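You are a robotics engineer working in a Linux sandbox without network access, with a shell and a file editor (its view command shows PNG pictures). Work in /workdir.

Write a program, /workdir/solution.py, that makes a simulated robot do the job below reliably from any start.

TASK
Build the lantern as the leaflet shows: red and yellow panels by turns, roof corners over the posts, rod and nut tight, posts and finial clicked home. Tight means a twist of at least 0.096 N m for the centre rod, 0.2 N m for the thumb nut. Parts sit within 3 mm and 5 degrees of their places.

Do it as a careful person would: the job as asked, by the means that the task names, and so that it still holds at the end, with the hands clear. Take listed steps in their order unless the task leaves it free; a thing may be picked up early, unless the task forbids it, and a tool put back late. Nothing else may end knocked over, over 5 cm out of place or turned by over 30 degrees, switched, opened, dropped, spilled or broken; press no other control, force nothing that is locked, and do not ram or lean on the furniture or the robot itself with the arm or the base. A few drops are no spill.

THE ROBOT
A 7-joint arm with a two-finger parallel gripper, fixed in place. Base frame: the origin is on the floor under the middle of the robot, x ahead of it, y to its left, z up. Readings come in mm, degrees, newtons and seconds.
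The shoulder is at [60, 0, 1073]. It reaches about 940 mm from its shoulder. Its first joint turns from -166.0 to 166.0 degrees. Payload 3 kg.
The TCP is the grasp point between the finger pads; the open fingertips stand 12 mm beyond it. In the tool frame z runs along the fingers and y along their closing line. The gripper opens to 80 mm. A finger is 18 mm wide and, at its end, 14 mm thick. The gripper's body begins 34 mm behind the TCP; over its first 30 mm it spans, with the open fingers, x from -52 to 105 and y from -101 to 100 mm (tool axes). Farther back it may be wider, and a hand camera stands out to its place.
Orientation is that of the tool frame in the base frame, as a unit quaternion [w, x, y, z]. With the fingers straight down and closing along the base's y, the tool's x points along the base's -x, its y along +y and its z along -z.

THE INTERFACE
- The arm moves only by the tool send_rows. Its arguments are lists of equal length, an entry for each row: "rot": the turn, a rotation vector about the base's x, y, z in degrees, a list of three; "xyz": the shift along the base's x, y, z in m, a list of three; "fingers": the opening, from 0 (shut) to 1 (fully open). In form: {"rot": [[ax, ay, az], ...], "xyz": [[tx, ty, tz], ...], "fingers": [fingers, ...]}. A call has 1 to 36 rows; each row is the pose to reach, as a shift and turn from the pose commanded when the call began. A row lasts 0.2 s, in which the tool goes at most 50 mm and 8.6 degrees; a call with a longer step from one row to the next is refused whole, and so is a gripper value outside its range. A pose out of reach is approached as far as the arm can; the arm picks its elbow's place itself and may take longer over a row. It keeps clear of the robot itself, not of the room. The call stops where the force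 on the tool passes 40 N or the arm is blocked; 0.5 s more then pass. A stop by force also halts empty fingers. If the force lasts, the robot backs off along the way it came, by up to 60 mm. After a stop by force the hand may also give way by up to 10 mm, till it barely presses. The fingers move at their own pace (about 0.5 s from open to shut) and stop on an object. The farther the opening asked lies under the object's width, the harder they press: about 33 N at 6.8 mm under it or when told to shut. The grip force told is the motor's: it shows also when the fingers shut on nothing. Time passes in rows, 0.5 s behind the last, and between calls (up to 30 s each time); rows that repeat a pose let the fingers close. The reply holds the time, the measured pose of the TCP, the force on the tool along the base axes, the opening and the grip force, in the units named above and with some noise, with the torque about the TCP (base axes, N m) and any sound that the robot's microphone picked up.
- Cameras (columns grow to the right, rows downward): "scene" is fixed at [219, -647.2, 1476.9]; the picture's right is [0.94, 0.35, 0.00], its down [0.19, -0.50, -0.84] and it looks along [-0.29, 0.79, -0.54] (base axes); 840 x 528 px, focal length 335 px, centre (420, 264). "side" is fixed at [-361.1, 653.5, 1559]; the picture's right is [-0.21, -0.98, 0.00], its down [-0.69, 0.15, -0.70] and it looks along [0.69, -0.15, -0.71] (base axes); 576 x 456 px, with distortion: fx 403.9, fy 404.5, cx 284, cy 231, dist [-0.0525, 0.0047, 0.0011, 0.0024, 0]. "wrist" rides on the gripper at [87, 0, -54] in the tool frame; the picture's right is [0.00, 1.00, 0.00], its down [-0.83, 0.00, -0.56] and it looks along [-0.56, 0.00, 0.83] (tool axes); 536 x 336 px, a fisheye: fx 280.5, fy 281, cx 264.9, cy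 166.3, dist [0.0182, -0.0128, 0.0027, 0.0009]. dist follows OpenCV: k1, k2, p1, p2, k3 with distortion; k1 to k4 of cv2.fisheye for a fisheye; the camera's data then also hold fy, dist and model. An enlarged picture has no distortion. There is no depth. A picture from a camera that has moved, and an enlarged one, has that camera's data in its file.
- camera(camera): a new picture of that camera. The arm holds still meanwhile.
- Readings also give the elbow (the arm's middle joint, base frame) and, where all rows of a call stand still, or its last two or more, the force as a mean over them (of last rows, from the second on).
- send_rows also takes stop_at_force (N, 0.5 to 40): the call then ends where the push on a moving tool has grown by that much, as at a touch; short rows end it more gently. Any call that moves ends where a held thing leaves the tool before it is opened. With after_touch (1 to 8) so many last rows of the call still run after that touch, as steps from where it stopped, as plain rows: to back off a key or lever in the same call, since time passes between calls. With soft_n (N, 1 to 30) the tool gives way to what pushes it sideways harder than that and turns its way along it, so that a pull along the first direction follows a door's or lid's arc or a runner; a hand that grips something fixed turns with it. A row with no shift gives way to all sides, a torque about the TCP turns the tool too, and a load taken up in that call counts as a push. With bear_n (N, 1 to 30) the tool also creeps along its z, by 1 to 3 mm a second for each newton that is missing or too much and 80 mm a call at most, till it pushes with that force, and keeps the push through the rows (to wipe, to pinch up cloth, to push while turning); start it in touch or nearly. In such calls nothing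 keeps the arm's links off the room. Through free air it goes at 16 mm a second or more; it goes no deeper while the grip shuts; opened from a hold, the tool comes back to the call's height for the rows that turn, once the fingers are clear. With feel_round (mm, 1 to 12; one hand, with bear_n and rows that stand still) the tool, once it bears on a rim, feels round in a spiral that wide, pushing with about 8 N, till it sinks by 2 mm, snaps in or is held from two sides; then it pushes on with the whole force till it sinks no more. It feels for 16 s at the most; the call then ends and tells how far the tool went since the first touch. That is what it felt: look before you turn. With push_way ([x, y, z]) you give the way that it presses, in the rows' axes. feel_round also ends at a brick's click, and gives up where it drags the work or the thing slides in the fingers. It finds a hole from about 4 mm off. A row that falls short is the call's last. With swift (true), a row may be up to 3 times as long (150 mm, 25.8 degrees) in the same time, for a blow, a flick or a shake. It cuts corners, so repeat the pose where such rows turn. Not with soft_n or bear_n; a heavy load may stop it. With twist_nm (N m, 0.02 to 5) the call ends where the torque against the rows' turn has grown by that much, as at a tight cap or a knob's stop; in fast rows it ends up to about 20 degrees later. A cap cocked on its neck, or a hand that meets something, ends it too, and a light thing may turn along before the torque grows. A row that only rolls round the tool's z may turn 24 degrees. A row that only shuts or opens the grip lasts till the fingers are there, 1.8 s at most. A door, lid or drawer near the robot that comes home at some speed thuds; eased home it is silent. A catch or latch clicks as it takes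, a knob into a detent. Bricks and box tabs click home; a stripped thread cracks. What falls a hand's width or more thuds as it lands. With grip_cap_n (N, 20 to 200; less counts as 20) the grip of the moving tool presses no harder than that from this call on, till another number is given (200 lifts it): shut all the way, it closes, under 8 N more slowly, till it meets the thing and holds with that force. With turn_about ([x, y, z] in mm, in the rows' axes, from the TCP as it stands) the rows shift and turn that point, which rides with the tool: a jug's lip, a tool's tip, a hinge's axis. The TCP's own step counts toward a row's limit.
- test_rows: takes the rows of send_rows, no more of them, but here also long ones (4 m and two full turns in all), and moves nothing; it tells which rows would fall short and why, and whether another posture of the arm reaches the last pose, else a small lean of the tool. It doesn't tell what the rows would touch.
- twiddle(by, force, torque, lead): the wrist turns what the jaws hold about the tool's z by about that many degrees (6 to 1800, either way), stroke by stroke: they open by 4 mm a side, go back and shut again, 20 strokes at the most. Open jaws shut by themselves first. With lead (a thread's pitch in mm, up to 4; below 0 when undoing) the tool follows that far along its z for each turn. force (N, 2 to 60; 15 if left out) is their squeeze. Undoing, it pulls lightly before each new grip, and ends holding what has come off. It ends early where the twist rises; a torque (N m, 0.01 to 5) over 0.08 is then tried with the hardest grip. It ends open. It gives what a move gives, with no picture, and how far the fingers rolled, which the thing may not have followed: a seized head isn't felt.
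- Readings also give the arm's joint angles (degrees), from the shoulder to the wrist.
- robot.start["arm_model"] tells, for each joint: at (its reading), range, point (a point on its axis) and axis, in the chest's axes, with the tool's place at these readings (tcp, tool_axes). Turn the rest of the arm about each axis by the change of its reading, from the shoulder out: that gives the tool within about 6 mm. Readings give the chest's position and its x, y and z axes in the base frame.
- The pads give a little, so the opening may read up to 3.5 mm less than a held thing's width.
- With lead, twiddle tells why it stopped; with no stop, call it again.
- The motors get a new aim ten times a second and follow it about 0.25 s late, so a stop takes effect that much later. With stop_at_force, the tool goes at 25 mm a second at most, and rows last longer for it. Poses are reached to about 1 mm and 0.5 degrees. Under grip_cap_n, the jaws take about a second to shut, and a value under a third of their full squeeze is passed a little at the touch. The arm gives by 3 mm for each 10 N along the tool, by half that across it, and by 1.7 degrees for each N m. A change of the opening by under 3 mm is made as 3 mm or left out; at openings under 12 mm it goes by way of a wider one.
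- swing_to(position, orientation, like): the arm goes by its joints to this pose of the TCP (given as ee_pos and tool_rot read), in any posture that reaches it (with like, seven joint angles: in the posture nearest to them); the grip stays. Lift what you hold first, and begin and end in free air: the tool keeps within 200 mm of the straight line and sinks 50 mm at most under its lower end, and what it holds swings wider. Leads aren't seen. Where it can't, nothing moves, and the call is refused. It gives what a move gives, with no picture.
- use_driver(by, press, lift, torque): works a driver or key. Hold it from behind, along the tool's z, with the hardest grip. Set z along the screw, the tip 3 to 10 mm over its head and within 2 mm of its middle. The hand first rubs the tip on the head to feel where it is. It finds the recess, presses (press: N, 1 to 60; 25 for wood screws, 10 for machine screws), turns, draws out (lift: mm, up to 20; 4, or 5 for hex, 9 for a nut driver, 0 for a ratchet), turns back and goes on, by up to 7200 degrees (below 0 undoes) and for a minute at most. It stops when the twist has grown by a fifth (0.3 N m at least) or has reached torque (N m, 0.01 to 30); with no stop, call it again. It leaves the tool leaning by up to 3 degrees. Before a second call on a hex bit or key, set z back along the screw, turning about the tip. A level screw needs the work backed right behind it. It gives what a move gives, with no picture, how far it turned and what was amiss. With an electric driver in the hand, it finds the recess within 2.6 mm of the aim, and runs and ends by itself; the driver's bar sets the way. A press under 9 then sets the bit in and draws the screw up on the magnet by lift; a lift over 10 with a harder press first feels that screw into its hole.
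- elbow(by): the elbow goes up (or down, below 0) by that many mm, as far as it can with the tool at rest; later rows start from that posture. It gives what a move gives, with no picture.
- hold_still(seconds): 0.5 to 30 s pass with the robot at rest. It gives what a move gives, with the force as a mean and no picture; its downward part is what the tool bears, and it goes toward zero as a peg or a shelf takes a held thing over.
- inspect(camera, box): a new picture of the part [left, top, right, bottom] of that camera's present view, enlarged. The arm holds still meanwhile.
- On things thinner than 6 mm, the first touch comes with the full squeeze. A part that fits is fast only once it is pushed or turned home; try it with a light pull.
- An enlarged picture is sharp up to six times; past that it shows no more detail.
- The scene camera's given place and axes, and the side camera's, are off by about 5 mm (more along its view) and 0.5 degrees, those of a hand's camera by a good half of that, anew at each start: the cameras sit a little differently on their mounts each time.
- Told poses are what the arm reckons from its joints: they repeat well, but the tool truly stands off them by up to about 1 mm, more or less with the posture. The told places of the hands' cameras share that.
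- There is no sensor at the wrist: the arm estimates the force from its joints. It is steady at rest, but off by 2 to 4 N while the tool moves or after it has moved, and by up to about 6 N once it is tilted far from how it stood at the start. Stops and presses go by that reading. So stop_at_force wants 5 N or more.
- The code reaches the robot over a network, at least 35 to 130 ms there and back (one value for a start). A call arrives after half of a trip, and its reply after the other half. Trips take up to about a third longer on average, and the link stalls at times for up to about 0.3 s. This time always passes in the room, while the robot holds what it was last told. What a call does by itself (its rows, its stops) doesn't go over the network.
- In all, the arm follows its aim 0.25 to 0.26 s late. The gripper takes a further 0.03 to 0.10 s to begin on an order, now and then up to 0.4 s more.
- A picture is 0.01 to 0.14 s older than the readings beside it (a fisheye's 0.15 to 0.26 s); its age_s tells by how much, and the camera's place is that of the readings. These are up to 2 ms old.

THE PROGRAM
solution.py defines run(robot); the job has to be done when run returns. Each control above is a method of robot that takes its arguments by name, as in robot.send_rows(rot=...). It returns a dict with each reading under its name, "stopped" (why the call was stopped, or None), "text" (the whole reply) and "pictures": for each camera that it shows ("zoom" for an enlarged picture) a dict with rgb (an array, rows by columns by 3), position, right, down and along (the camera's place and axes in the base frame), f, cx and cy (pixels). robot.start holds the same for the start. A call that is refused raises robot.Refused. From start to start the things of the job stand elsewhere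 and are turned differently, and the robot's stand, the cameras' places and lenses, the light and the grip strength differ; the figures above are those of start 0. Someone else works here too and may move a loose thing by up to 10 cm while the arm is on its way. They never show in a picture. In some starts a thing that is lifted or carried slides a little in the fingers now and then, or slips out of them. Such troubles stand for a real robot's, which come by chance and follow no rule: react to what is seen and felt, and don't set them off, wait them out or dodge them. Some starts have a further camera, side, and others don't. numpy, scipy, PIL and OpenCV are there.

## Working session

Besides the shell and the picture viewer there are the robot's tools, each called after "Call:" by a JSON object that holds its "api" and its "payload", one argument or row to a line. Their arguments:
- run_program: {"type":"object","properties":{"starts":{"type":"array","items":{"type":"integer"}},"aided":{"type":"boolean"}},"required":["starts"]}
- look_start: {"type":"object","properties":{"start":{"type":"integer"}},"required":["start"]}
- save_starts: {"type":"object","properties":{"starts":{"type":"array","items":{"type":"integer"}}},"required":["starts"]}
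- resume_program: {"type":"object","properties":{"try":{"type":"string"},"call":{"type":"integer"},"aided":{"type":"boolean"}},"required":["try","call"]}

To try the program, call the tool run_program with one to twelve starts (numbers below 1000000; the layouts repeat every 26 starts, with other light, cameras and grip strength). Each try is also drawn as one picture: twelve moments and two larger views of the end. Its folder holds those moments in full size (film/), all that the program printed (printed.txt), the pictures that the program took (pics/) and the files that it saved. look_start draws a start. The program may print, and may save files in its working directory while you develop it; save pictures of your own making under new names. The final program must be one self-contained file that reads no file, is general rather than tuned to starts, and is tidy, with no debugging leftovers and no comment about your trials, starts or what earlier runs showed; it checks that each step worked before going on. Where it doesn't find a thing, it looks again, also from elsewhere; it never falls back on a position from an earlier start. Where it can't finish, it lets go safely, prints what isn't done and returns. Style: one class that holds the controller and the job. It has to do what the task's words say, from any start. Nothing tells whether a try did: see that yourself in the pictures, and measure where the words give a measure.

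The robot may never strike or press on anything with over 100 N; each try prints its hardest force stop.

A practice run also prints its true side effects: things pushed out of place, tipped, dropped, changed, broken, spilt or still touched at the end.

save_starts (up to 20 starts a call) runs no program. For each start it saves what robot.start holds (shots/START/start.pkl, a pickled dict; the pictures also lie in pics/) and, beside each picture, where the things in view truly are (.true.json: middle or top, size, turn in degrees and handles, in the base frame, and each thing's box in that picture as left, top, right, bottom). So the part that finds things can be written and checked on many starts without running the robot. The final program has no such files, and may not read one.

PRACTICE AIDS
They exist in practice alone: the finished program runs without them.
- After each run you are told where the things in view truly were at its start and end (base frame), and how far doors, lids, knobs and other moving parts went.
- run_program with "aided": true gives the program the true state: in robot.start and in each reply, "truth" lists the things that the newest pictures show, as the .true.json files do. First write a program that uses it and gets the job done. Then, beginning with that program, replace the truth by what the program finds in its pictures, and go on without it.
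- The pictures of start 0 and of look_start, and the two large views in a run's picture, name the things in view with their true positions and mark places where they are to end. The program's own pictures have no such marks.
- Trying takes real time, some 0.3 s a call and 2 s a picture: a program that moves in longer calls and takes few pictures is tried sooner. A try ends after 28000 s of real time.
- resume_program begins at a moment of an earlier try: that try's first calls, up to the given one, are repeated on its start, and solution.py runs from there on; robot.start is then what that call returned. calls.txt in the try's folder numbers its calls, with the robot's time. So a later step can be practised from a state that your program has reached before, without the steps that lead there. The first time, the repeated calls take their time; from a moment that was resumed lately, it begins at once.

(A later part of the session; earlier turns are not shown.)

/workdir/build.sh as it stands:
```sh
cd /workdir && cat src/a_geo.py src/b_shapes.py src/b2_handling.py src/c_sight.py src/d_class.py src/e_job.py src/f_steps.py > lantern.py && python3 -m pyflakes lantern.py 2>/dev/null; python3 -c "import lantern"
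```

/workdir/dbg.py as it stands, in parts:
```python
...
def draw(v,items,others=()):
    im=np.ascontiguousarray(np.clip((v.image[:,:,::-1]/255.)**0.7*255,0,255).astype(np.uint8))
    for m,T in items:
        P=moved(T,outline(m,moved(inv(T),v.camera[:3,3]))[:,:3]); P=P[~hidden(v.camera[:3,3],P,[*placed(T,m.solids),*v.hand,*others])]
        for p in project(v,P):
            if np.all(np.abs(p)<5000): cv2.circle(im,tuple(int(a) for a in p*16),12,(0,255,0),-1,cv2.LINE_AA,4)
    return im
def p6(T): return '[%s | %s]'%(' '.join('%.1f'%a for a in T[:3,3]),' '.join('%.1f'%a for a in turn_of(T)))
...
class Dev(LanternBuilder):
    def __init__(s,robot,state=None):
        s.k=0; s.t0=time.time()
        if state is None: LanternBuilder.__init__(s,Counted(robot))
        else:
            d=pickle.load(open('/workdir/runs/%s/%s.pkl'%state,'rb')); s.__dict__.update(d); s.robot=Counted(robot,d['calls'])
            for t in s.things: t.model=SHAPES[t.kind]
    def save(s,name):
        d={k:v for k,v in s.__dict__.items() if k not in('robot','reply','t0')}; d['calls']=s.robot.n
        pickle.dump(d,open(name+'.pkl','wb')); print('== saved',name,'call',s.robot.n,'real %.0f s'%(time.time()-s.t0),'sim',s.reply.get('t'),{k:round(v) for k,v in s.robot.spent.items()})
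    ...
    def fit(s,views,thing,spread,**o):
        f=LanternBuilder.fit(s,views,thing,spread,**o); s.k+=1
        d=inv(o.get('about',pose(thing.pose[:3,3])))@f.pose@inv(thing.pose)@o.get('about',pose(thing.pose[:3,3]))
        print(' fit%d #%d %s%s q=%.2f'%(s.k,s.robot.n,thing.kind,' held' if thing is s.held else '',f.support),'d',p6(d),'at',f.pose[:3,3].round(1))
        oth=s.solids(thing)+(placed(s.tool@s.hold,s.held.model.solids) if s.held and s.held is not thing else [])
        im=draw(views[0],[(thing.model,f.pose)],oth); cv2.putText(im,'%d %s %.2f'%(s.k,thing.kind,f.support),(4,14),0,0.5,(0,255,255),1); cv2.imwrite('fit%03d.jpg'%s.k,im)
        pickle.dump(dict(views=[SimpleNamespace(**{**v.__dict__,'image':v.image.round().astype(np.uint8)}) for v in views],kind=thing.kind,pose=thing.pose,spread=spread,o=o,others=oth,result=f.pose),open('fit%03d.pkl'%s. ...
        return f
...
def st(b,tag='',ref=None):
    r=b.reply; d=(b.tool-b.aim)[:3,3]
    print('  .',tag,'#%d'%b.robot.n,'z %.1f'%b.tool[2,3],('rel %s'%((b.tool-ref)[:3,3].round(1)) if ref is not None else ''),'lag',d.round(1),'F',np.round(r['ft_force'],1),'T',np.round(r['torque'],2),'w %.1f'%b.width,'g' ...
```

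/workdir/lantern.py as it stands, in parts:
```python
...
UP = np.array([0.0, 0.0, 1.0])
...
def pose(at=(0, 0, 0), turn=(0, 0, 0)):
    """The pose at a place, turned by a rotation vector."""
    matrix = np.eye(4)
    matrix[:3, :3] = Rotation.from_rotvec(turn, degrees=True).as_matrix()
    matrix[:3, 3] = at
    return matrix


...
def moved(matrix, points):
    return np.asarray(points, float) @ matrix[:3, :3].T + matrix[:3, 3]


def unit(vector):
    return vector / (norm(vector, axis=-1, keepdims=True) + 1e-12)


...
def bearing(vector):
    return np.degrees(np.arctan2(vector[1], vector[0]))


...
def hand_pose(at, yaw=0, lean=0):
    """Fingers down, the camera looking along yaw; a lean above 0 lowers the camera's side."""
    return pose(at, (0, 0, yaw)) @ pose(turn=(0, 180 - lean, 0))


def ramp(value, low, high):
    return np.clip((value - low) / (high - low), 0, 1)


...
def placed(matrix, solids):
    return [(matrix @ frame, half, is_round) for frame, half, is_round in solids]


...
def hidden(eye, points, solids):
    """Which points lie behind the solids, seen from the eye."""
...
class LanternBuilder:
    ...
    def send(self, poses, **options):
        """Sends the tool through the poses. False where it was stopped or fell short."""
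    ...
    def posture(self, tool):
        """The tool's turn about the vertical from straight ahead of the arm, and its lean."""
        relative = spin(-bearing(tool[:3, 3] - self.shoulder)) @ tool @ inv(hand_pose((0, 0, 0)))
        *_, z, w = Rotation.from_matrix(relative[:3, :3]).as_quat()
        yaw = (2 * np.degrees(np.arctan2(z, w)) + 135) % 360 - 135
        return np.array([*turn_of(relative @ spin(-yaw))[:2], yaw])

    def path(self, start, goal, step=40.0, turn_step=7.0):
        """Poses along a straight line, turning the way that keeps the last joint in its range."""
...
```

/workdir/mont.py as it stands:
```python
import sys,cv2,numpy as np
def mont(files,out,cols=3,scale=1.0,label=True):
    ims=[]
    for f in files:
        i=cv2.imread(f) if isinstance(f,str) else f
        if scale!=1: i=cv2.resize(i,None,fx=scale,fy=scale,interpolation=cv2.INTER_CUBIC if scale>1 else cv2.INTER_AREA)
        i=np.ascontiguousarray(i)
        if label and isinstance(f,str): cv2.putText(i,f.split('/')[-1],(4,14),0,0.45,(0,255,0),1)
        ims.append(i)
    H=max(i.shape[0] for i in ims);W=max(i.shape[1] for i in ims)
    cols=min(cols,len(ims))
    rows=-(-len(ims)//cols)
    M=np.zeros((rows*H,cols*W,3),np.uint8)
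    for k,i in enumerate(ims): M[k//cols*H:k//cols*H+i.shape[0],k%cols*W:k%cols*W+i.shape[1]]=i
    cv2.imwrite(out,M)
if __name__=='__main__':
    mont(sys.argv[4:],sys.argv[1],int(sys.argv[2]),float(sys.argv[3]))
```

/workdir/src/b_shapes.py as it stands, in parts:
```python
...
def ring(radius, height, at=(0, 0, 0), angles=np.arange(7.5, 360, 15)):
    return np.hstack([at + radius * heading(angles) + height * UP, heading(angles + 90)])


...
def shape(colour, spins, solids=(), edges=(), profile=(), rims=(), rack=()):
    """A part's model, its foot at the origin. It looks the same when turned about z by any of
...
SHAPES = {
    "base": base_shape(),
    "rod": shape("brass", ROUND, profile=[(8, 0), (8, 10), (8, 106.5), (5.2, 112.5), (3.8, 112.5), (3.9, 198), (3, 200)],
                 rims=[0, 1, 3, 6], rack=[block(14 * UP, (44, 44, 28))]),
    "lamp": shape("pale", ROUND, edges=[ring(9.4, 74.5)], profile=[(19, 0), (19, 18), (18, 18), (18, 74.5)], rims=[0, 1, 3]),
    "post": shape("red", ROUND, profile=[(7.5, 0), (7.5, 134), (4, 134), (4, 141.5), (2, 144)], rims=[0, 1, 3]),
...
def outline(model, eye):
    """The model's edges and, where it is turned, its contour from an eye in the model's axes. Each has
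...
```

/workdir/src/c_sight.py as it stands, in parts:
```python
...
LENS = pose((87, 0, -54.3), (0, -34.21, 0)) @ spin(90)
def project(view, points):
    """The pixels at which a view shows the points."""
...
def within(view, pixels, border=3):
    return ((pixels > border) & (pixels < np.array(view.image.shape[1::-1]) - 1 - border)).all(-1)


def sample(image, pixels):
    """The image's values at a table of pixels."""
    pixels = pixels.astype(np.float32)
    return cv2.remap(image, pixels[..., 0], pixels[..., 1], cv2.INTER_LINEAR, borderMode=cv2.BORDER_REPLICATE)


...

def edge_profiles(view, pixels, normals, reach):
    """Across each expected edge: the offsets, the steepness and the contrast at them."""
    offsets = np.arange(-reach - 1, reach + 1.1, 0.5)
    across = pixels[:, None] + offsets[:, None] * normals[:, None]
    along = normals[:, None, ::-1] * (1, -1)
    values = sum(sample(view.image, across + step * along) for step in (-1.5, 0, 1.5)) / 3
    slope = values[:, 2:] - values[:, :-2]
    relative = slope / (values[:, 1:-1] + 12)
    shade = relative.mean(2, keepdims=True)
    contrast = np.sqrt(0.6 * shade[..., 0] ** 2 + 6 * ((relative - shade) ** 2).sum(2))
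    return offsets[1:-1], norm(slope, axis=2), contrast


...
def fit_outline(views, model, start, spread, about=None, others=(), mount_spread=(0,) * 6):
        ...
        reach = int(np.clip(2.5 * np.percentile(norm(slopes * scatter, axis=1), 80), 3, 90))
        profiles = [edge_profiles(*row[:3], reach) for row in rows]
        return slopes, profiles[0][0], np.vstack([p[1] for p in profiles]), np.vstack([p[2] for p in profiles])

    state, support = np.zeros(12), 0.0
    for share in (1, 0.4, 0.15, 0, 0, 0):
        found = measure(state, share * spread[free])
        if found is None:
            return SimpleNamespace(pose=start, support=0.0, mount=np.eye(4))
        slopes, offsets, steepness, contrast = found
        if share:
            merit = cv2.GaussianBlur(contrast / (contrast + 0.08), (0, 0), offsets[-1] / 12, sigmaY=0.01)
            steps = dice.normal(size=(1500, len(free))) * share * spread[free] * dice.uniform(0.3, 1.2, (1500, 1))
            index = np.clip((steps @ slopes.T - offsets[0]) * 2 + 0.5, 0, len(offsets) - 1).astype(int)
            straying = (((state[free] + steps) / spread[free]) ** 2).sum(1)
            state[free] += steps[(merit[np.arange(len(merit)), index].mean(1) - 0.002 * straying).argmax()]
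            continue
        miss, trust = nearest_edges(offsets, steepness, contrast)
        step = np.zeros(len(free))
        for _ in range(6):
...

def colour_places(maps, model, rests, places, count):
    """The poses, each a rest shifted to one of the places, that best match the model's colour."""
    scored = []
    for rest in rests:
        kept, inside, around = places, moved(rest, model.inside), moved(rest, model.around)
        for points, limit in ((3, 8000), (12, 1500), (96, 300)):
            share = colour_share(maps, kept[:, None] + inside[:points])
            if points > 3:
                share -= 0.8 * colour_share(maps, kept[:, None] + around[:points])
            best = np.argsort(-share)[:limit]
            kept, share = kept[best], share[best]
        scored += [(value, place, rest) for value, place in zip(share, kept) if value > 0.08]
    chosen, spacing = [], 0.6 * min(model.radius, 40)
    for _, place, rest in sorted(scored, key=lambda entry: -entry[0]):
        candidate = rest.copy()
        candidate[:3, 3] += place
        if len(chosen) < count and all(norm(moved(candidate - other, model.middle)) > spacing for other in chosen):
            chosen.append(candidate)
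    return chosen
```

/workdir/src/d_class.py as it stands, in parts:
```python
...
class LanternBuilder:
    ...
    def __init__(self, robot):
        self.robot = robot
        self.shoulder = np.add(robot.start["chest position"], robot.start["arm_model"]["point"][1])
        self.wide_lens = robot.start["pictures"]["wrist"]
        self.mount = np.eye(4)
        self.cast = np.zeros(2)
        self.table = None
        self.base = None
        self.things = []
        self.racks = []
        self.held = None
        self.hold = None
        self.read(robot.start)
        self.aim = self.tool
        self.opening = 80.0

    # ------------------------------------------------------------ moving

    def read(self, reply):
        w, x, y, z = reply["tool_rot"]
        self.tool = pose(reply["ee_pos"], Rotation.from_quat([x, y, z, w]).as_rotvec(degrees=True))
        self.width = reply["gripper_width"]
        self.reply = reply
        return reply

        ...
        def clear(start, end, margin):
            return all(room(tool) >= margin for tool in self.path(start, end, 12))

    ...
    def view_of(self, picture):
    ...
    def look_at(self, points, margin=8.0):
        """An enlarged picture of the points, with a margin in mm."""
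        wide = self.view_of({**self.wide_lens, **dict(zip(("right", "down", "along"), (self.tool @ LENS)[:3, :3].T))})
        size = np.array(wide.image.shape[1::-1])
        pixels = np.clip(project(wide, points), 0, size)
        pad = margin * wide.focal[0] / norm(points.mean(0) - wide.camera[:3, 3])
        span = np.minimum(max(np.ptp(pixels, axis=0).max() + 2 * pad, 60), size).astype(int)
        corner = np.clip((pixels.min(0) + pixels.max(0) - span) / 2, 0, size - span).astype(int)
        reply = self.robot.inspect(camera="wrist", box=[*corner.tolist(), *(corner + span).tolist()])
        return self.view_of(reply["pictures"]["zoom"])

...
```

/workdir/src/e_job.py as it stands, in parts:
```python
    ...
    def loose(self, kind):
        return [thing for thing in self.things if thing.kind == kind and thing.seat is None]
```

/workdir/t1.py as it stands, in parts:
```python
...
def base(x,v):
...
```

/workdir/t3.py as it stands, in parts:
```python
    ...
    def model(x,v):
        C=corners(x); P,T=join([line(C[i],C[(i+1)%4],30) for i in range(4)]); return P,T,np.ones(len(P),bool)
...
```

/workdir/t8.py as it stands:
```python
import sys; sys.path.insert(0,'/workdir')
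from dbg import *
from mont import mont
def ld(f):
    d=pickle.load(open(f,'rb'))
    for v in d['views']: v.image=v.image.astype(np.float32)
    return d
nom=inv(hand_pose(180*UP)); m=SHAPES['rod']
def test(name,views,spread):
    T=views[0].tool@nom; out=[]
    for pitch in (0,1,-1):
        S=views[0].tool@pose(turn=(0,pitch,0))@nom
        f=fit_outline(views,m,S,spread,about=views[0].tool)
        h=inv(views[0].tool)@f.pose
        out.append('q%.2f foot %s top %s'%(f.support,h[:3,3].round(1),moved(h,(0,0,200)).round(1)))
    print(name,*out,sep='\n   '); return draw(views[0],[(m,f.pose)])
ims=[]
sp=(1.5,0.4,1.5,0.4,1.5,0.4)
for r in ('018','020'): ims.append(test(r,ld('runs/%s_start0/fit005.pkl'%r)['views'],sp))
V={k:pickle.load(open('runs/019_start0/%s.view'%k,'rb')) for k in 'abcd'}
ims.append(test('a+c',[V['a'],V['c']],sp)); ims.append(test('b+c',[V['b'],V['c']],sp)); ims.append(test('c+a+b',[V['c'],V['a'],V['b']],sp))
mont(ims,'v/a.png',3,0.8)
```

View /workdir/v/a.png

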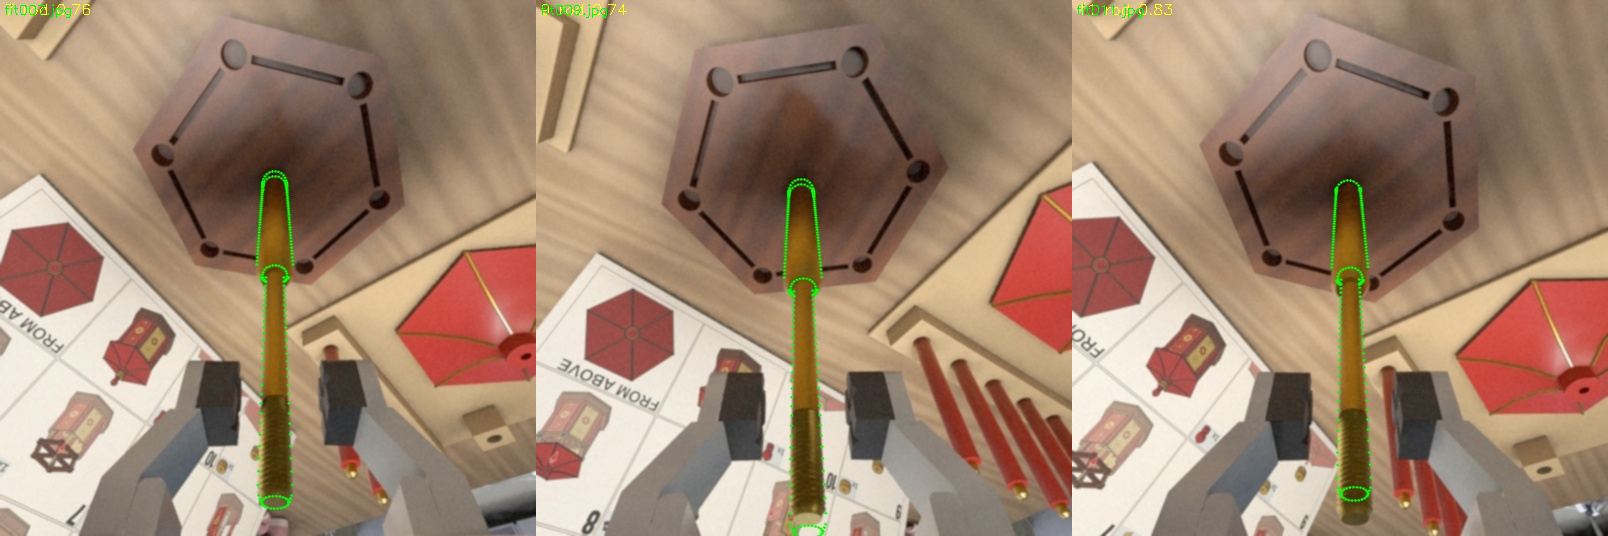

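```bash
cd /workdir; cp src/c_sight.py /tmp/c_sight_old.py; python3 - <<'E'
s=open('src/c_sight.py').read()
a=s.index('def edge_profiles('); b=s.index('def colour_places(')
new='''def contrasts(level):
    """Colour levels weighted so that a change of hue counts for more than a shadow."""
    shade = level.mean(-1, keepdims=True)
    return np.concatenate([0.77 * shade, 2.45 * (level - shade)], -1)


def doubled(x, y):
    """A direction at twice its angle, so that opposite directions are the same."""
    return np.stack([x * x - y * y, 2 * x * y], -1)


def edge_field(image):
    """For each pixel, the doubled direction across the edge there, as long as the edge is clear."""
    down, across = np.gradient(contrasts(np.log(image + 12)), axis=(0, 1))
    strength = np.sqrt((down ** 2 + across ** 2).sum(2, keepdims=True)) + 1e-6
    return (doubled(across, down).sum(2) / (strength * (strength + 0.08))).astype(np.float32)


def nearest_edges(view, pixels, normals, reach):
    """For each expected edge, the offset of the edge that the view shows and the trust in it."""
    offsets = np.arange(-reach - 1, reach + 1.1, 0.5)
    across = pixels[:, None] + offsets[:, None] * normals[:, None]
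    along = normals[:, None, ::-1] * (1, -1)
    values = sum(sample(view.image, across + step * along) for step in (-1.5, 0, 1.5)) / 3
    slope = values[:, 2:] - values[:, :-2]
    steepness, contrast = norm(slope, axis=2), norm(contrasts(slope / (values[:, 1:-1] + 12)), axis=2)[:, 1:-1]
    before, here, after, offsets = steepness[:, :-2], steepness[:, 1:-1], steepness[:, 2:], offsets[2:-2]
    merit = np.sqrt(contrast) * np.exp(-0.8 * (offsets / reach) ** 2) * ((here >= before) & (here > after))
    best = np.arange(len(merit)), merit.argmax(1)
    fine = 0.25 * (before - after)[best] / np.minimum((before - 2 * here + after)[best], -1e-6)
    return offsets[best[1]] + np.clip(fine, -0.5, 0.5), ramp(contrast[best], 0.02, 0.07) * (merit[best] > 0)


def rough_match(sights, count):
    """Tries ever finer random moves, in units of their spread. Gives the one that puts most outline on edges."""
    dice, best = np.random.default_rng(0), np.zeros((1, count))
    for share, kept in ((1, 12), (0.4, 8), (0.16, 4), (0.06, 1)):
        noise = dice.normal(size=(900, count)) * dice.uniform(0.3, 1.2, (900, 1))
        moves = np.vstack([best, best[dice.integers(len(best), size=900)] + share * noise])
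        merit = 0
        for view, pixels, normals, motion in sights:
            blur = np.clip(share * np.percentile(norm(motion, axis=(0, 2)), 70) / 5, 0.5, 12)
            field = sample(cv2.GaussianBlur(view.edges, (0, 0), blur), pixels + np.tensordot(moves, motion, 1))
            merit = merit + np.tensordot(field, doubled(*normals.T), 2)
        merit = merit / sum(len(sight[1]) for sight in sights) - 0.001 * (moves ** 2).sum(1)
        best = moves[np.argsort(-merit)[:kept]]
    return best[0]


def fit_outline(views, model, start, spread, about=None, others=(), mount_spread=(0,) * 6):
    """Moves a model until its outline lies on the edges that the views show.

    spread: how far off the start may be, as a shift and a turn in the axes of the pose `about`.
    others: solids that may hide it. mount_spread: the same for the camera on its mount.
    Gives the pose, the share of the outline that was found, and the camera's correction."""
    about = pose(start[:3, 3]) if about is None else about
    ways = np.diag(np.array([*spread, *mount_spread], float))
    ways = ways[ways.any(1)]

    def where(state):
        return about @ pose(state[:3], state[3:6]) @ inv(about) @ start

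    def shown(state, view, points):
        mount = view.camera @ pose(state[6:9], state[9:]) @ inv(view.camera)
        return project(view, moved(inv(mount) @ where(state), points))

    def sights_at(state):
        """For each view: the pixels of the visible outline, its normals, and how each way moves it."""
        sights, part = [], where(state)
        for view in views:
            eye = view.camera[:3, 3]
            edges = outline(model, moved(inv(part), eye))
            edges = edges[within(view, shown(state, view, edges[:, :3]))]
            edges = edges[~hidden(eye, moved(part, edges[:, :3]), [*placed(part, model.solids), *view.hand, *others])]
            if len(edges):
                pixels, anchors = shown(state, view, edges[:, :3]), shown(state, view, edges[:, 6:])
                normals = unit(shown(state, view, edges[:, :3] + 0.2 * edges[:, 3:6]) - pixels)[:, ::-1] * (-1, 1)
                motion = np.array([(shown(state + way / 100, view, edges[:, 6:]) - anchors) * 100 for way in ways])
                sights.append((view, pixels, normals, motion))
        return sights

    move, support = np.zeros(len(ways)), 0.0
    for reach in (None, 4, 3, 3):
        sights = sights_at(move @ ways)
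        if sum(len(sight[1]) for sight in sights) < 12:
            return SimpleNamespace(pose=start, support=0.0, mount=np.eye(4))
        if reach is None:
            move = rough_match(sights, len(ways))
            continue
        slopes = np.hstack([(motion * normals).sum(2) for *_, normals, motion in sights])
        miss, trust = np.hstack([nearest_edges(*sight[:3], reach) for sight in sights])
        step = np.zeros(len(ways))
        for _ in range(6):
            weighted = slopes * trust / (1 + (miss - step @ slopes) ** 2) ** 2 / 4
            step = np.linalg.solve(weighted @ slopes.T + np.eye(len(ways)), weighted @ miss - move)
        move = move + step
        support = np.mean((np.abs(miss - step @ slopes) < 1.2) & (trust > 0.3))
    state = move @ ways
    return SimpleNamespace(pose=where(state), support=support, mount=pose(state[6:9], state[9:]))


'''
open('src/c_sight.py','w').write(s[:a]+new+s[b:])
s=open('src/d_class.py').read()
s=s.replace('''        return SimpleNamespace(
            tool=self.tool, camera=self.tool @ LENS @ self.mount, cast=self.cast,
            image=cv2.GaussianBlur(picture["rgb"].astype(np.float32), (0, 0), 0.8),
''','''        image = cv2.GaussianBlur(picture["rgb"].astype(np.float32), (0, 0), 0.8)
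        return SimpleNamespace(
            tool=self.tool, camera=self.tool @ LENS @ self.mount, cast=self.cast, image=image, edges=edge_field(image),
''')
s=s.replace('''        wide = self.view_of({**self.wide_lens, **dict(zip(("right", "down", "along"), (self.tool @ LENS)[:3, :3].T))})
''','''        wide = SimpleNamespace(**{**vars(self.wide_view), "camera": self.tool @ LENS @ self.mount})
''')
s=s.replace('''        self.wide_lens = robot.start["pictures"]["wrist"]
''','')
s=s.replace('''        self.aim = self.tool
        self.opening = 80.0
''','''        self.aim = self.tool
        self.opening = 80.0
        self.wide_view = self.view_of(robot.start["pictures"]["wrist"])
''')
open('src/d_class.py','w').write(s)
s=open('dbg.py').read()
s=s.replace("'image':v.image.round().astype(np.uint8)}","'image':v.image.round().astype(np.uint8),'edges':None}")
s=s.replace("            for t in s.things: t.model=SHAPES[t.kind]\n","            for t in s.things: t.model=SHAPES[t.kind]\n            if 'wide_lens' in d: T=s.tool.copy(); s.wide_view=s.view_of(s.__dict__.pop('wide_lens')); s.tool=T\n")
s+='''def ldv(v):
    v.image=v.image.astype(np.float32); v.edges=edge_field(v.image); return v
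def ld(f):
    d=pickle.load(open(f,'rb')); [ldv(v) for v in d['views']]; return d
def refit(f,**k):
    d={**ld(f),**k}; t=time.time(); r=fit_outline(d['views'],SHAPES[d['kind']],d['pose'],d['spread'],others=d['others'],**d['o'])
    print(f[-22:],d['kind'],'q %.2f'%r.support,p6(r.pose),'was',p6(d['result']),'%.2fs'%(time.time()-t)); return d,r
'''
open('dbg.py','w').write(s)
s=open('t8.py').read()
s=s[:s.index('def ld(')]+s[s.index('nom=inv'):]
s=s.replace("pickle.load(open('runs/019_start0/%s.view'%k,'rb'))","ldv(pickle.load(open('runs/019_start0/%s.view'%k,'rb')))")
s+='''for k in (3,4,6,7,9,11): refit('runs/021_start0/fit%03d.pkl'%k)
'''
open('t8.py','w').write(s)
E
bash build.sh; python3 t8.py; cat t4.py
```

```text
018
   q0.89 foot [ -6.5   0.3 179.9] top [ -1.7   0.  -20. ]
   q0.91 foot [ -6.3   0.4 180. ] top [ -2.   -0.  -19.9]
   q0.90 foot [ -6.8   0.3 179.7] top [ -1.3  -0.  -20.2]
020
   q0.82 foot [ -7.1  -0.2 180.1] top [ -1.1   0.1 -19.8]
   q0.84 foot [ -6.7  -0.2 180.3] top [ -1.7   0.1 -19.6]
   q0.81 foot [ -7.5  -0.2 179.9] top [ -0.7   0.1 -20. ]
a+c
   q0.59 foot [ -4.3   0.2 179.6] top [ -0.8  -0.  -20.4]
   q0.61 foot [ -4.    0.3 179.6] top [ -1.   -0.1 -20.3]
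   q0.59 foot [ -4.7   0.2 179.4] top [ -0.4  -0.  -20.6]
b+c
   q0.55 foot [ -5.7   0.2 180.4] top [ -2.8  -0.  -19.5]
   q0.56 foot [ -5.7   0.2 180.4] top [ -2.8  -0.  -19.6]
   q0.53 foot [ -5.7   0.2 180.3] top [ -2.4  -0.  -19.7]
c+a+b
   q0.47 foot [ -4.4   0.  180. ] top [ -1.7  -0.  -20. ]
   q0.60 foot [ -3.1   0.4 177.4] top [ -1.1  -0.1 -22.6]
   q0.54 foot [ -5.5   0.2 180.6] top [ -3.1  -0.  -19.4]
/021_start0/fit003.pkl rod q 0.90 [136.6 793.5 748.3 | 0.1 0.1 0.0] was [136.6 793.4 748.3 | 0.0 0.1 0.0] 0.05s
/021_start0/fit004.pkl base q 1.00 [443.4 512.8 740.2 | 0.0 0.0 -3.7] was [443.5 512.8 740.2 | -0.0 0.0 -3.7] 0.05s
/021_start0/fit006.pkl base q 0.99 [443.3 512.6 740.4 | 0.0 0.0 -3.7] was [443.3 512.6 740.4 | 0.0 0.0 -3.7] 0.07s
/021_start0/fit007.pkl rod q 0.79 [443.4 513.1 785.4 | -0.1 0.0 -3.7] was [443.5 513.0 781.4 | -0.0 0.0 -3.7] 0.05s
/021_start0/fit009.pkl rod q 0.77 [443.7 512.5 777.9 | -0.0 0.1 -3.7] was [443.8 512.9 780.1 | -0.1 0.1 -3.7] 0.05s
/021_start0/fit011.pkl rod q 0.80 [443.4 512.2 774.7 | -0.1 0.0 -3.9] was [443.6 511.7 770.0 | 0.0 0.1 -3.9] 0.05s
import pickle,time,sys
exec(open('src/a_geo.py').read()+open('src/b_shapes.py').read()+open('src/c_sight.py').read())
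from lay import truth
from mont import mont
np.set_printoptions(precision=1,suppress=True,linewidth=200)
def mk(e,mount=np.eye(4)):
    p=e['pic']; cam=np.eye(4); cam[:3,:3]=Rotation.from_matrix(np.stack([p['right'],p['down'],p['along']],1)).as_matrix()
    q=e['o']['tool_rot']; tool=np.eye(4); tool[:3,:3]=Rotation.from_quat([*q[1:],q[0]]).as_matrix(); tool[:3,3]=e['o']['ee_pos']
    m=tool@LENS; cam[:3,3]=m[:3,3]
    if e['kind']!='zoom': m=cam
    cam=m@mount@inv(m)@cam
    return SimpleNamespace(camera=cam,mount=m@mount,tool=tool,image=cv2.GaussianBlur(p['rgb'].astype(np.float32),(0,0),0.8),rgb=p['rgb'],focal=np.array([p['f'],p.get('fy',p['f'])]),centre=np.array([p['cx'],p['cy']])-0.5,fisheye=p['dist'] if p.get('model')=='fisheye' else None,colours={},cast=np.zeros(2),hand=placed(tool,fingers(e['o']['gripper_width'])+PALM[:1]))
def draw(v,items,scale=1,others=()):
    im=cv2.resize(np.clip((v.rgb[:,:,::-1]/255.)**0.7*255,0,255).astype(np.uint8),None,fx=scale,fy=scale,interpolation=cv2.INTER_CUBIC)
    for m,T in items:
        P=moved(T,outline(m,moved(inv(T),v.camera[:3,3]))[:,:3]); P=P[~hidden(v.camera[:3,3],P,[*placed(T,m.solids),*v.hand,*others])]
        for p in project(v,P):
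            if np.all(np.abs(p)<5000): cv2.circle(im,tuple(int(a) for a in ((p+0.5)*scale-0.5)*16),9,(0,255,0),-1,cv2.LINE_AA,4)
    return im
if __name__=='__main__':
  g=np.stack(np.meshgrid(np.arange(-300,1000,4.),np.arange(-700,1000,4.),[0.]),-1).reshape(-1,3); r=np.hypot(g[:,0]-60,g[:,1]); G0=g[(r>350)&(r<950)]
  for s in map(int,sys.argv[1:]):
    L=pickle.load(open(f'runs/015_start{s}/log.pkl','rb')); T=truth(s); B=[t for t in T if 'base' in t['name']][0]; az=bearing(np.array(B['centre'])-[60,0,0])
    L=[e for e in L if abs(bearing(np.array(e['o']['ee_pos'])-[60,0,0])-az)<50]
    V=[mk(e) for e in L]; f=fit_outline(V,SHAPES['base'],pose(B['centre'][:2]+[740],(0,0,B['yaw'])),(0.3,0.3,0.3,0,0,1),mount_spread=(3,3,3,.5,.5,.5)); V=[mk(e,f.mount) for e in L]
    G=G0[colour_share(likeness(V,'warm'),G0[:,None]+40*heading(np.arange(0,360,45))+740*UP)>0.35]
    items=[]; print(s,len(V),len(G),f.support)
    for kind,name,rests,n in [('base','base',[pose((0,0,740),(0,0,a)) for a in range(0,60,10)],1),('leaflet','x',[pose((0,0,742),(0,0,a))@pose(turn=(0,-60,0)) for a in range(-20,80,8)],1),
        ('frame','frame',[pose((0,0,754.5),(0,0,a)) for a in range(0,60,6)],1),('roof','lantern roof',[pose((0,0,748),(0,0,a)) for a in range(0,60,10)],1),
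        ('rod','rod',[pose((0,0,748))],1),('lamp','lamp',[pose((0,0,748))],1),('post row','post',[pose((0,0,748),(0,0,a)) for a in az+np.arange(-40,41,2.5)],1),
        ('panel row','panel',[pose((0,0,748),(0,0,a)) for a in az+np.arange(-40,41,2.5)],1),
        ('nut','nut',[pose((0,0,748))],1),('finial','finial',[pose((0,0,748))]+[pose((0,0,757),(0,0,a))@pose(turn=(0,83,0)) for a in range(0,360,30)],1)]:
        t0=time.time(); m=SHAPES[kind]; others=[so for mm,TT in items for so in placed(TT,mm.solids)]
        maps=likeness(V,m.colour,[so for mm,TT in items if mm.colour in m.colour or m.colour in mm.colour if mm is not SHAPES['leaflet'] for so in placed(TT,mm.solids)])
        C=colour_places(maps,m,rests,G[distances(G+750*UP,others)>0],2*n+3); t1=time.time(); R=[]
        for c in C:
            f=fit_outline(V,m,c,(15,15,2,0,0,4) if kind=='leaflet' else (3,3,1,0,0,8) if kind=='finial' else (8,8,1,0,0,4) if kind in('roof','base') else (4,4,1,0,0,4),others=others+placed(c,m.rack)); mid=moved(f.pose,m.middle)
            d=max([norm((moved(f.pose,ROW)-t['centre'])[:,:2],axis=1).min() for t in T if name in t['name']]) if 'row' in kind else min([norm(mid[:2]-t['centre'][:2]) for t in T if name in t['name']]+[999])
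            a=colour_share(maps,moved(f.pose,m.inside)); b=colour_share(maps,moved(f.pose,m.around))
            R.append((f.support*(a-0.5*b),d,f,a,b,mid))
        R.sort(key=lambda r:-r[0]); K=[]
        for r in R:
            if all(norm(r[5]-k[5])>15 for k in K): K.append(r)
        items+=[(m,k[2].pose) for k in K[:n]]
        print('  %-12s %.1f %.1f'%(kind,t1-t0,time.time()-t1),*[('| ' if i==n else '')+'%.0f:%.2f(%.2f)'%(k[1],k[0],k[2].support) for i,k in enumerate(K[:n+1])])
    mont([draw(v,items,1.5) for v in V],'v/a.png',2,1)
```

```bash
cd /workdir; python3 - <<'E'
s=open('src/c_sight.py').read()
a=s.index('def rough_match('); b=s.index('def fit_outline(')
new='''def rough_match(sights, count):
    """The move, in units of its spread, that puts most of the outline on edges. Random moves are
    tried; the best few that differ are then each improved by ever finer ones."""
    dice = np.random.default_rng(0)
    motions = np.concatenate([sight[3] for sight in sights], 1)
    typical = np.percentile(norm(motions, axis=(0, 2)), 70)

    def merits(moves, share):
        total, flat = 0, moves.reshape(-1, count)
        for view, pixels, normals, motion in sights:
            field = cv2.GaussianBlur(view.edges, (0, 0), np.clip(share * typical / 8, 0.5, 8))
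            total = total + np.tensordot(sample(field, pixels + np.tensordot(flat, motion, 1)), doubled(*normals.T), 2)
        return (total / motions.shape[1] - 0.001 * (flat ** 2).sum(1)).reshape(moves.shape[:-1])

    moves = dice.normal(size=(2000, count)) * dice.uniform(0.2, 1.2, (2000, 1))
    moves, best = moves[np.argsort(-merits(moves, 1))], []
    while len(best) < 10 and len(moves):
        best.append(moves[0])
        moves = moves[norm(np.tensordot(moves[:400] - moves[0], motions, 1), axis=2).max(1).__gt__(0.5 * typical).nonzero()[0]]
    best = np.array(best)
    for share in (0.3, 0.15, 0.07):
        moves = best[:, None] + share * dice.normal(size=(len(best), 80, count)) * np.linspace(0, 1.3, 80)[:, None]
        merit = merits(moves, share)
        best = moves[np.arange(len(best)), merit.argmax(1)]
    return best[merit.max(1).argmax()]


'''
new=new.replace('''    moves, best = moves[np.argsort(-merits(moves, 1))], []''','''    moves, best = moves[np.argsort(-merits(moves, 1))[:400]], []''')
new=new.replace('''moves[norm(np.tensordot(moves[:400] - moves[0], motions, 1), axis=2).max(1).__gt__(0.5 * typical).nonzero()[0]]''','''moves[norm(np.tensordot(moves - moves[0], motions, 1), axis=2).max(1) > 0.5 * typical]''')
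open('src/c_sight.py','w').write(s[:a]+new+s[b:])
s=open('t4.py').read()
s=s.replace("image=cv2.GaussianBlur(p['rgb'].astype(np.float32),(0,0),0.8),","image=cv2.GaussianBlur(p['rgb'].astype(np.float32),(0,0),0.8),edges=edge_field(cv2.GaussianBlur(p['rgb'].astype(np.float32),(0,0),0.8)),")
open('t4.py','w').write(s)
E
bash build.sh; python3 t8.py
```

```text
018
   q0.89 foot [ -6.5   0.3 179.9] top [ -1.7   0.  -20. ]
   q0.87 foot [ -6.4   0.5 180. ] top [ -1.9  -0.  -20. ]
   q0.89 foot [ -6.8   0.3 179.7] top [ -1.4  -0.  -20.2]
020
   q0.82 foot [ -6.8  -0.2 180.2] top [ -1.5   0.  -19.7]
   q0.83 foot [ -6.7  -0.2 180.3] top [ -1.7   0.1 -19.6]
   q0.82 foot [ -7.9  -0.3 179.7] top [ -0.3   0.1 -20.1]
a+c
   q0.65 foot [ -6.3   0.1 180.1] top [ -2.1  -0.  -19.8]
   q0.60 foot [ -4.4   0.2 179.7] top [ -1.   -0.  -20.3]
   q0.82 foot [ -0.8   0.1 179.5] top [ -0.6  -0.  -20.5]
b+c
   q0.53 foot [ -5.7   0.1 180.4] top [ -2.7  -0.  -19.6]
   q0.56 foot [ -5.6   0.2 180.5] top [ -2.9  -0.  -19.5]
   q0.55 foot [ -6.1   0.2 180.1] top [ -2.2  -0.  -19.8]
c+a+b
   q0.54 foot [ -5.5   0.2 180.4] top [ -2.7  -0.  -19.6]
   q0.49 foot [ -4.4   0.3 180. ] top [ -1.8  -0.  -20. ]
   q0.53 foot [ -5.5   0.2 180.5] top [ -2.9  -0.  -19.5]
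/021_start0/fit003.pkl rod q 0.90 [136.6 793.5 748.3 | 0.1 0.1 0.0] was [136.6 793.4 748.3 | 0.0 0.1 0.0] 0.12s
/021_start0/fit004.pkl base q 1.00 [443.4 512.8 740.2 | 0.0 0.0 -3.7] was [443.5 512.8 740.2 | -0.0 0.0 -3.7] 0.06s
/021_start0/fit006.pkl base q 0.99 [443.3 512.6 740.4 | 0.0 0.0 -3.7] was [443.3 512.6 740.4 | 0.0 0.0 -3.7] 0.06s
/021_start0/fit007.pkl rod q 0.80 [443.4 513.0 785.4 | -0.1 0.0 -3.7] was [443.5 513.0 781.4 | -0.0 0.0 -3.7] 0.06s
/021_start0/fit009.pkl rod q 0.83 [443.8 512.8 781.3 | -0.1 0.1 -3.7] was [443.8 512.9 780.1 | -0.1 0.1 -3.7] 0.06s
/021_start0/fit011.pkl rod q 0.81 [443.4 512.2 774.7 | -0.1 0.0 -3.9] was [443.6 511.7 770.0 | 0.0 0.1 -3.9] 0.06s
```

```bash
cd /workdir; python3 - <<'E'
s=open('src/c_sight.py').read()
s=s.replace('''def rough_match(sights, count):
    """The move, in units of its spread, that puts most of the outline on edges. Random moves are
    tried; the best few that differ are then each improved by ever finer ones."""''','''def rough_matches(sights, count):
    """A few moves, in units of their spread, that put much of the outline on edges. Random moves are
    tried; the best that differ are then each improved by ever finer ones."""''')
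s=s.replace("    return best[merit.max(1).argmax()]\n","    return best[np.argsort(-merit.max(1))]\n")
s=s.replace("while len(best) < 10 and","while len(best) < 8 and")
a=s.index("    move, support = np.zeros(len(ways)), 0.0"); b=s.index('def colour_places(')
s=s[:a]+'''    def polished(move):
        """The move refined by robust least squares, and the share of the outline that then lies on edges."""
        for reach in (4, 3):
            sights = sights_at(move @ ways)
            if not sights:
                return move, 0.0
            slopes = np.hstack([(motion * normals).sum(2) for *_, normals, motion in sights])
            miss, trust = np.hstack([nearest_edges(*sight[:3], reach) for sight in sights])
            step = np.zeros(len(ways))
            for _ in range(6):
                weighted = slopes * trust / (1 + (miss - step @ slopes) ** 2) ** 2 / 4
                step = np.linalg.solve(weighted @ slopes.T + np.eye(len(ways)), weighted @ miss - move)
            move = move + step
        return move, np.mean((np.abs(miss - step @ slopes) < 1.2) & (trust > 0.3))

    sights = sights_at(np.zeros(12))
    tries = [polished(move) for move in [np.zeros(len(ways)), *rough_matches(sights, len(ways))[:4]]] if sights else []
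    move, _ = max(tries, key=lambda entry: entry[1] - 0.004 * entry[0] @ entry[0], default=(np.zeros(len(ways)), 0))
    move, support = polished(move)
    state = move @ ways
    return SimpleNamespace(pose=where(state), support=support, mount=pose(state[6:9], state[9:]))


'''+s[b:]
s=s.replace('''                sights.append((view, pixels, normals, motion))
        return sights
''','''                sights.append((view, pixels, normals, motion))
        return sights if sum(len(sight[1]) for sight in sights) >= 12 else []
''')
open('src/c_sight.py','w').write(s)
E
bash build.sh; python3 t8.py; cat > t9.py <<'E'
import sys; sys.path.insert(0,'/workdir')
from dbg import *
from mont import mont
m=SHAPES['rod']; V={k:ldv(pickle.load(open('runs/019_start0/%s.view'%k,'rb'))) for k in 'abcd'}
T=V['a'].tool@pose((-0.8,0.1,-0.4))@inv(hand_pose(180*UP))
ims=[]
for k in 'abc':
    im=draw(V[k],[(m,T)]); ims.append(im)
ims[0]=cv2.resize(ims[0][130:330,170:370],(536,536),interpolation=cv2.INTER_CUBIC)
for k in (7,9):
    d,r=refit('runs/021_start0/fit%03d.pkl'%k); ims.append(draw(d['views'][0],[(m,r.pose)]))
mont(ims,'v/a.png',3,0.9)
E
python3 t9.py
```

```text
018
   q0.88 foot [ -6.4   0.4 179.9] top [ -1.8  -0.  -20. ]
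   q0.90 foot [ -6.3   0.4 180. ] top [ -2.   -0.  -19.9]
   q0.89 foot [ -6.7   0.3 179.8] top [ -1.4  -0.  -20.2]
020
   q0.79 foot [ -0.1   0.  179.8] top [ -0.4   0.  -20.2]
   q0.85 foot [ -6.6  -0.2 180.4] top [ -1.8   0.1 -19.6]
   q0.80 foot [ -7.9  -0.3 179.7] top [ -0.3   0.1 -20.1]
a+c
   q0.79 foot [ -0.8   0.1 179.6] top [ -0.8  -0.  -20.4]
   q0.77 foot [ -0.1   0.1 179.5] top [ -0.6  -0.  -20.5]
   q0.81 foot [ -0.8   0.1 179.5] top [ -0.6  -0.  -20.5]
b+c
   q0.68 foot [  0.    0.  179.9] top [  0.1  -0.  -20.1]
   q0.60 foot [ -6.5   0.3 179.9] top [ -1.6  -0.  -20.1]
   q0.67 foot [ -2.9  -0.1 180. ] top [ -0.1   0.  -20. ]
c+a+b
   q0.77 foot [ -0.9   0.  179.6] top [ -1.   -0.  -20.4]
   q0.56 foot [  3.1   0.3 180. ] top [ -0.4  -0.  -19.9]
   q0.74 foot [ -0.1   0.1 179.4] top [ -0.5  -0.  -20.6]
/021_start0/fit003.pkl rod q 0.91 [136.6 793.5 748.3 | 0.1 0.1 0.0] was [136.6 793.4 748.3 | 0.0 0.1 0.0] 0.13s
/021_start0/fit004.pkl base q 1.00 [443.4 512.8 740.2 | 0.0 0.0 -3.7] was [443.5 512.8 740.2 | -0.0 0.0 -3.7] 0.12s
/021_start0/fit006.pkl base q 0.99 [443.3 512.6 740.4 | 0.0 0.0 -3.7] was [443.3 512.6 740.4 | 0.0 0.0 -3.7] 0.09s
/021_start0/fit007.pkl rod q 0.80 [443.4 513.0 785.4 | -0.1 0.0 -3.7] was [443.5 513.0 781.4 | -0.0 0.0 -3.7] 0.14s
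/021_start0/fit009.pkl rod q 0.83 [443.8 512.8 781.3 | -0.1 0.1 -3.7] was [443.8 512.9 780.1 | -0.1 0.1 -3.7] 0.13s
/021_start0/fit011.pkl rod q 0.82 [443.5 512.1 778.4 | -0.1 0.0 -3.9] was [443.6 511.7 770.0 | 0.0 0.1 -3.9] 0.17s
/021_start0/fit007.pkl rod q 0.80 [443.4 513.0 785.4 | -0.1 0.0 -3.7] was [443.5 513.0 781.4 | -0.0 0.0 -3.7] 0.22s
/021_start0/fit009.pkl rod q 0.83 [443.8 512.8 781.3 | -0.1 0.1 -3.7] was [443.8 512.9 780.1 | -0.1 0.1 -3.7] 0.15s
```

View /workdir/v/a.png

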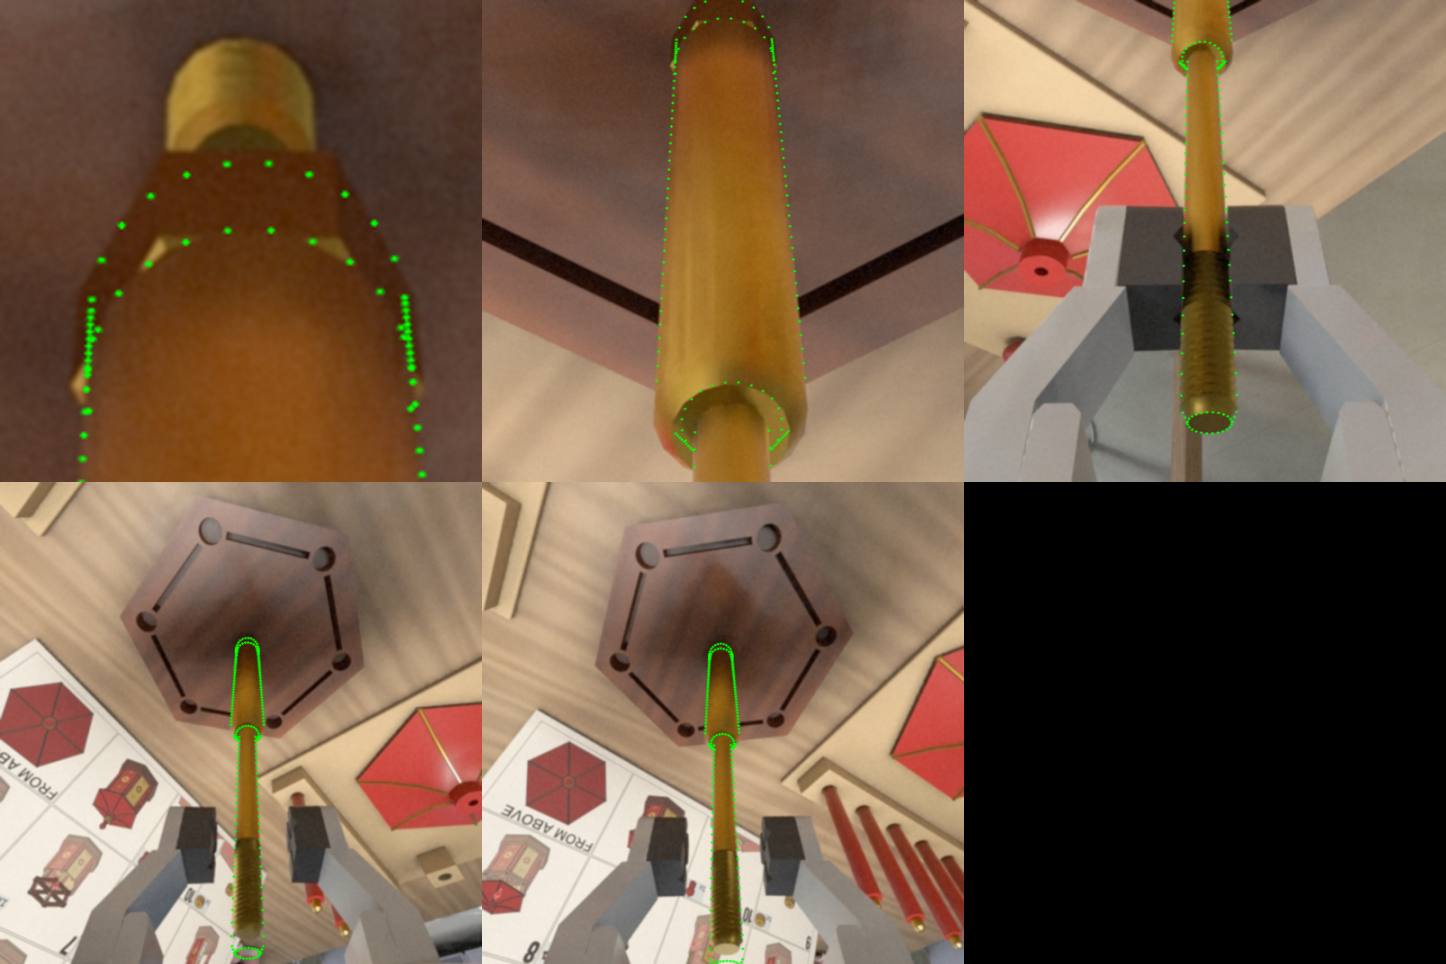

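```bash
cd /workdir; python3 - <<'E'
s=open('src/b_shapes.py').read()
s=s.replace('''profile=[(8, 0), (8, 10), (8, 106.5), (5.2, 112.5), (3.8, 112.5), (3.9, 198), (3, 200)],
                 rims=[0, 1, 3, 6], rack''','''edges=[ring(8.5, 0), ring(8.1, 10), ring(3.9, 177.5)], rims=[2, 5],
                 profile=[(8, 0), (8, 106.5), (5.2, 112.5), (3.8, 112.5), (3.9, 198), (3, 200)], rack''')
open('src/b_shapes.py','w').write(s)
E
bash build.sh; python3 t8.py | tail -18
cat > solution.py <<'E'
import sys; sys.path.insert(0,'/workdir')
from dbg import *
def run(robot):
    b=Dev(robot,('021_start0','started'))
    rod=b.loose('rod')[0]; seat=pose(34*UP)
    top=b.base.pose@seat@pose(184*UP); az=bearing(top[:3,3]-b.shoulder)
    H=lambda yaw: hand_pose(top[:3,3],az+yaw)
    b.opening=18
    for k in range(10):
        b.send([H(y) for y in np.linspace(b.posture(b.aim)[2],190,14)[1:]]+[H(190)])
        b.opening=0; b.send([b.aim]*2); st(b,'shut',top)
        b.send([b.aim]*3+[H(y) for y in np.linspace(190,-100,14)[1:]]+[H(-100)]*2,bear_n=6); st(b,'turned',top)
        b.opening=18; b.send([b.aim]*2); st(b,'open',top)
    b.save('tight')
E
```

```text
a+c
   q0.79 foot [ -0.6   0.1 179.7] top [ -1.1  -0.  -20.3]
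   q0.73 foot [ -1.7   0.3 179.6] top [ -1.   -0.  -20.4]
   q0.78 foot [ -0.6   0.1 179.5] top [ -0.6  -0.  -20.5]
b+c
   q0.71 foot [ -0.1   0.  179.9] top [  0.1  -0.  -20.1]
   q0.63 foot [  2.7   0.3 179.9] top [ -0.  -0. -20.]
   q0.77 foot [ -1.    0.  179.6] top [ -0.9  -0.  -20.4]
c+a+b
   q0.75 foot [ -1.    0.1 179.6] top [ -0.9  -0.  -20.4]
   q0.64 foot [ -2.2  -0.2 177.6] top [ -2.    0.  -22.4]
   q0.70 foot [ -1.5   0.  179.4] top [ -0.3  -0.  -20.6]
/021_start0/fit003.pkl rod q 0.88 [136.6 793.5 748.3 | 0.1 0.1 0.0] was [136.6 793.4 748.3 | 0.0 0.1 0.0] 0.12s
/021_start0/fit004.pkl base q 1.00 [443.4 512.8 740.2 | 0.0 0.0 -3.7] was [443.5 512.8 740.2 | -0.0 0.0 -3.7] 0.11s
/021_start0/fit006.pkl base q 0.99 [443.3 512.6 740.4 | 0.0 0.0 -3.7] was [443.3 512.6 740.4 | 0.0 0.0 -3.7] 0.08s
/021_start0/fit007.pkl rod q 0.82 [443.4 513.1 785.4 | -0.1 0.0 -3.7] was [443.5 513.0 781.4 | -0.0 0.0 -3.7] 0.12s
/021_start0/fit009.pkl rod q 0.86 [443.7 512.7 781.8 | -0.1 0.1 -3.7] was [443.8 512.9 780.1 | -0.1 0.1 -3.7] 0.18s
/021_start0/fit011.pkl rod q 0.80 [443.5 512.1 778.5 | -0.1 0.0 -3.9] was [443.6 511.7 770.0 | 0.0 0.1 -3.9] 0.18s
```

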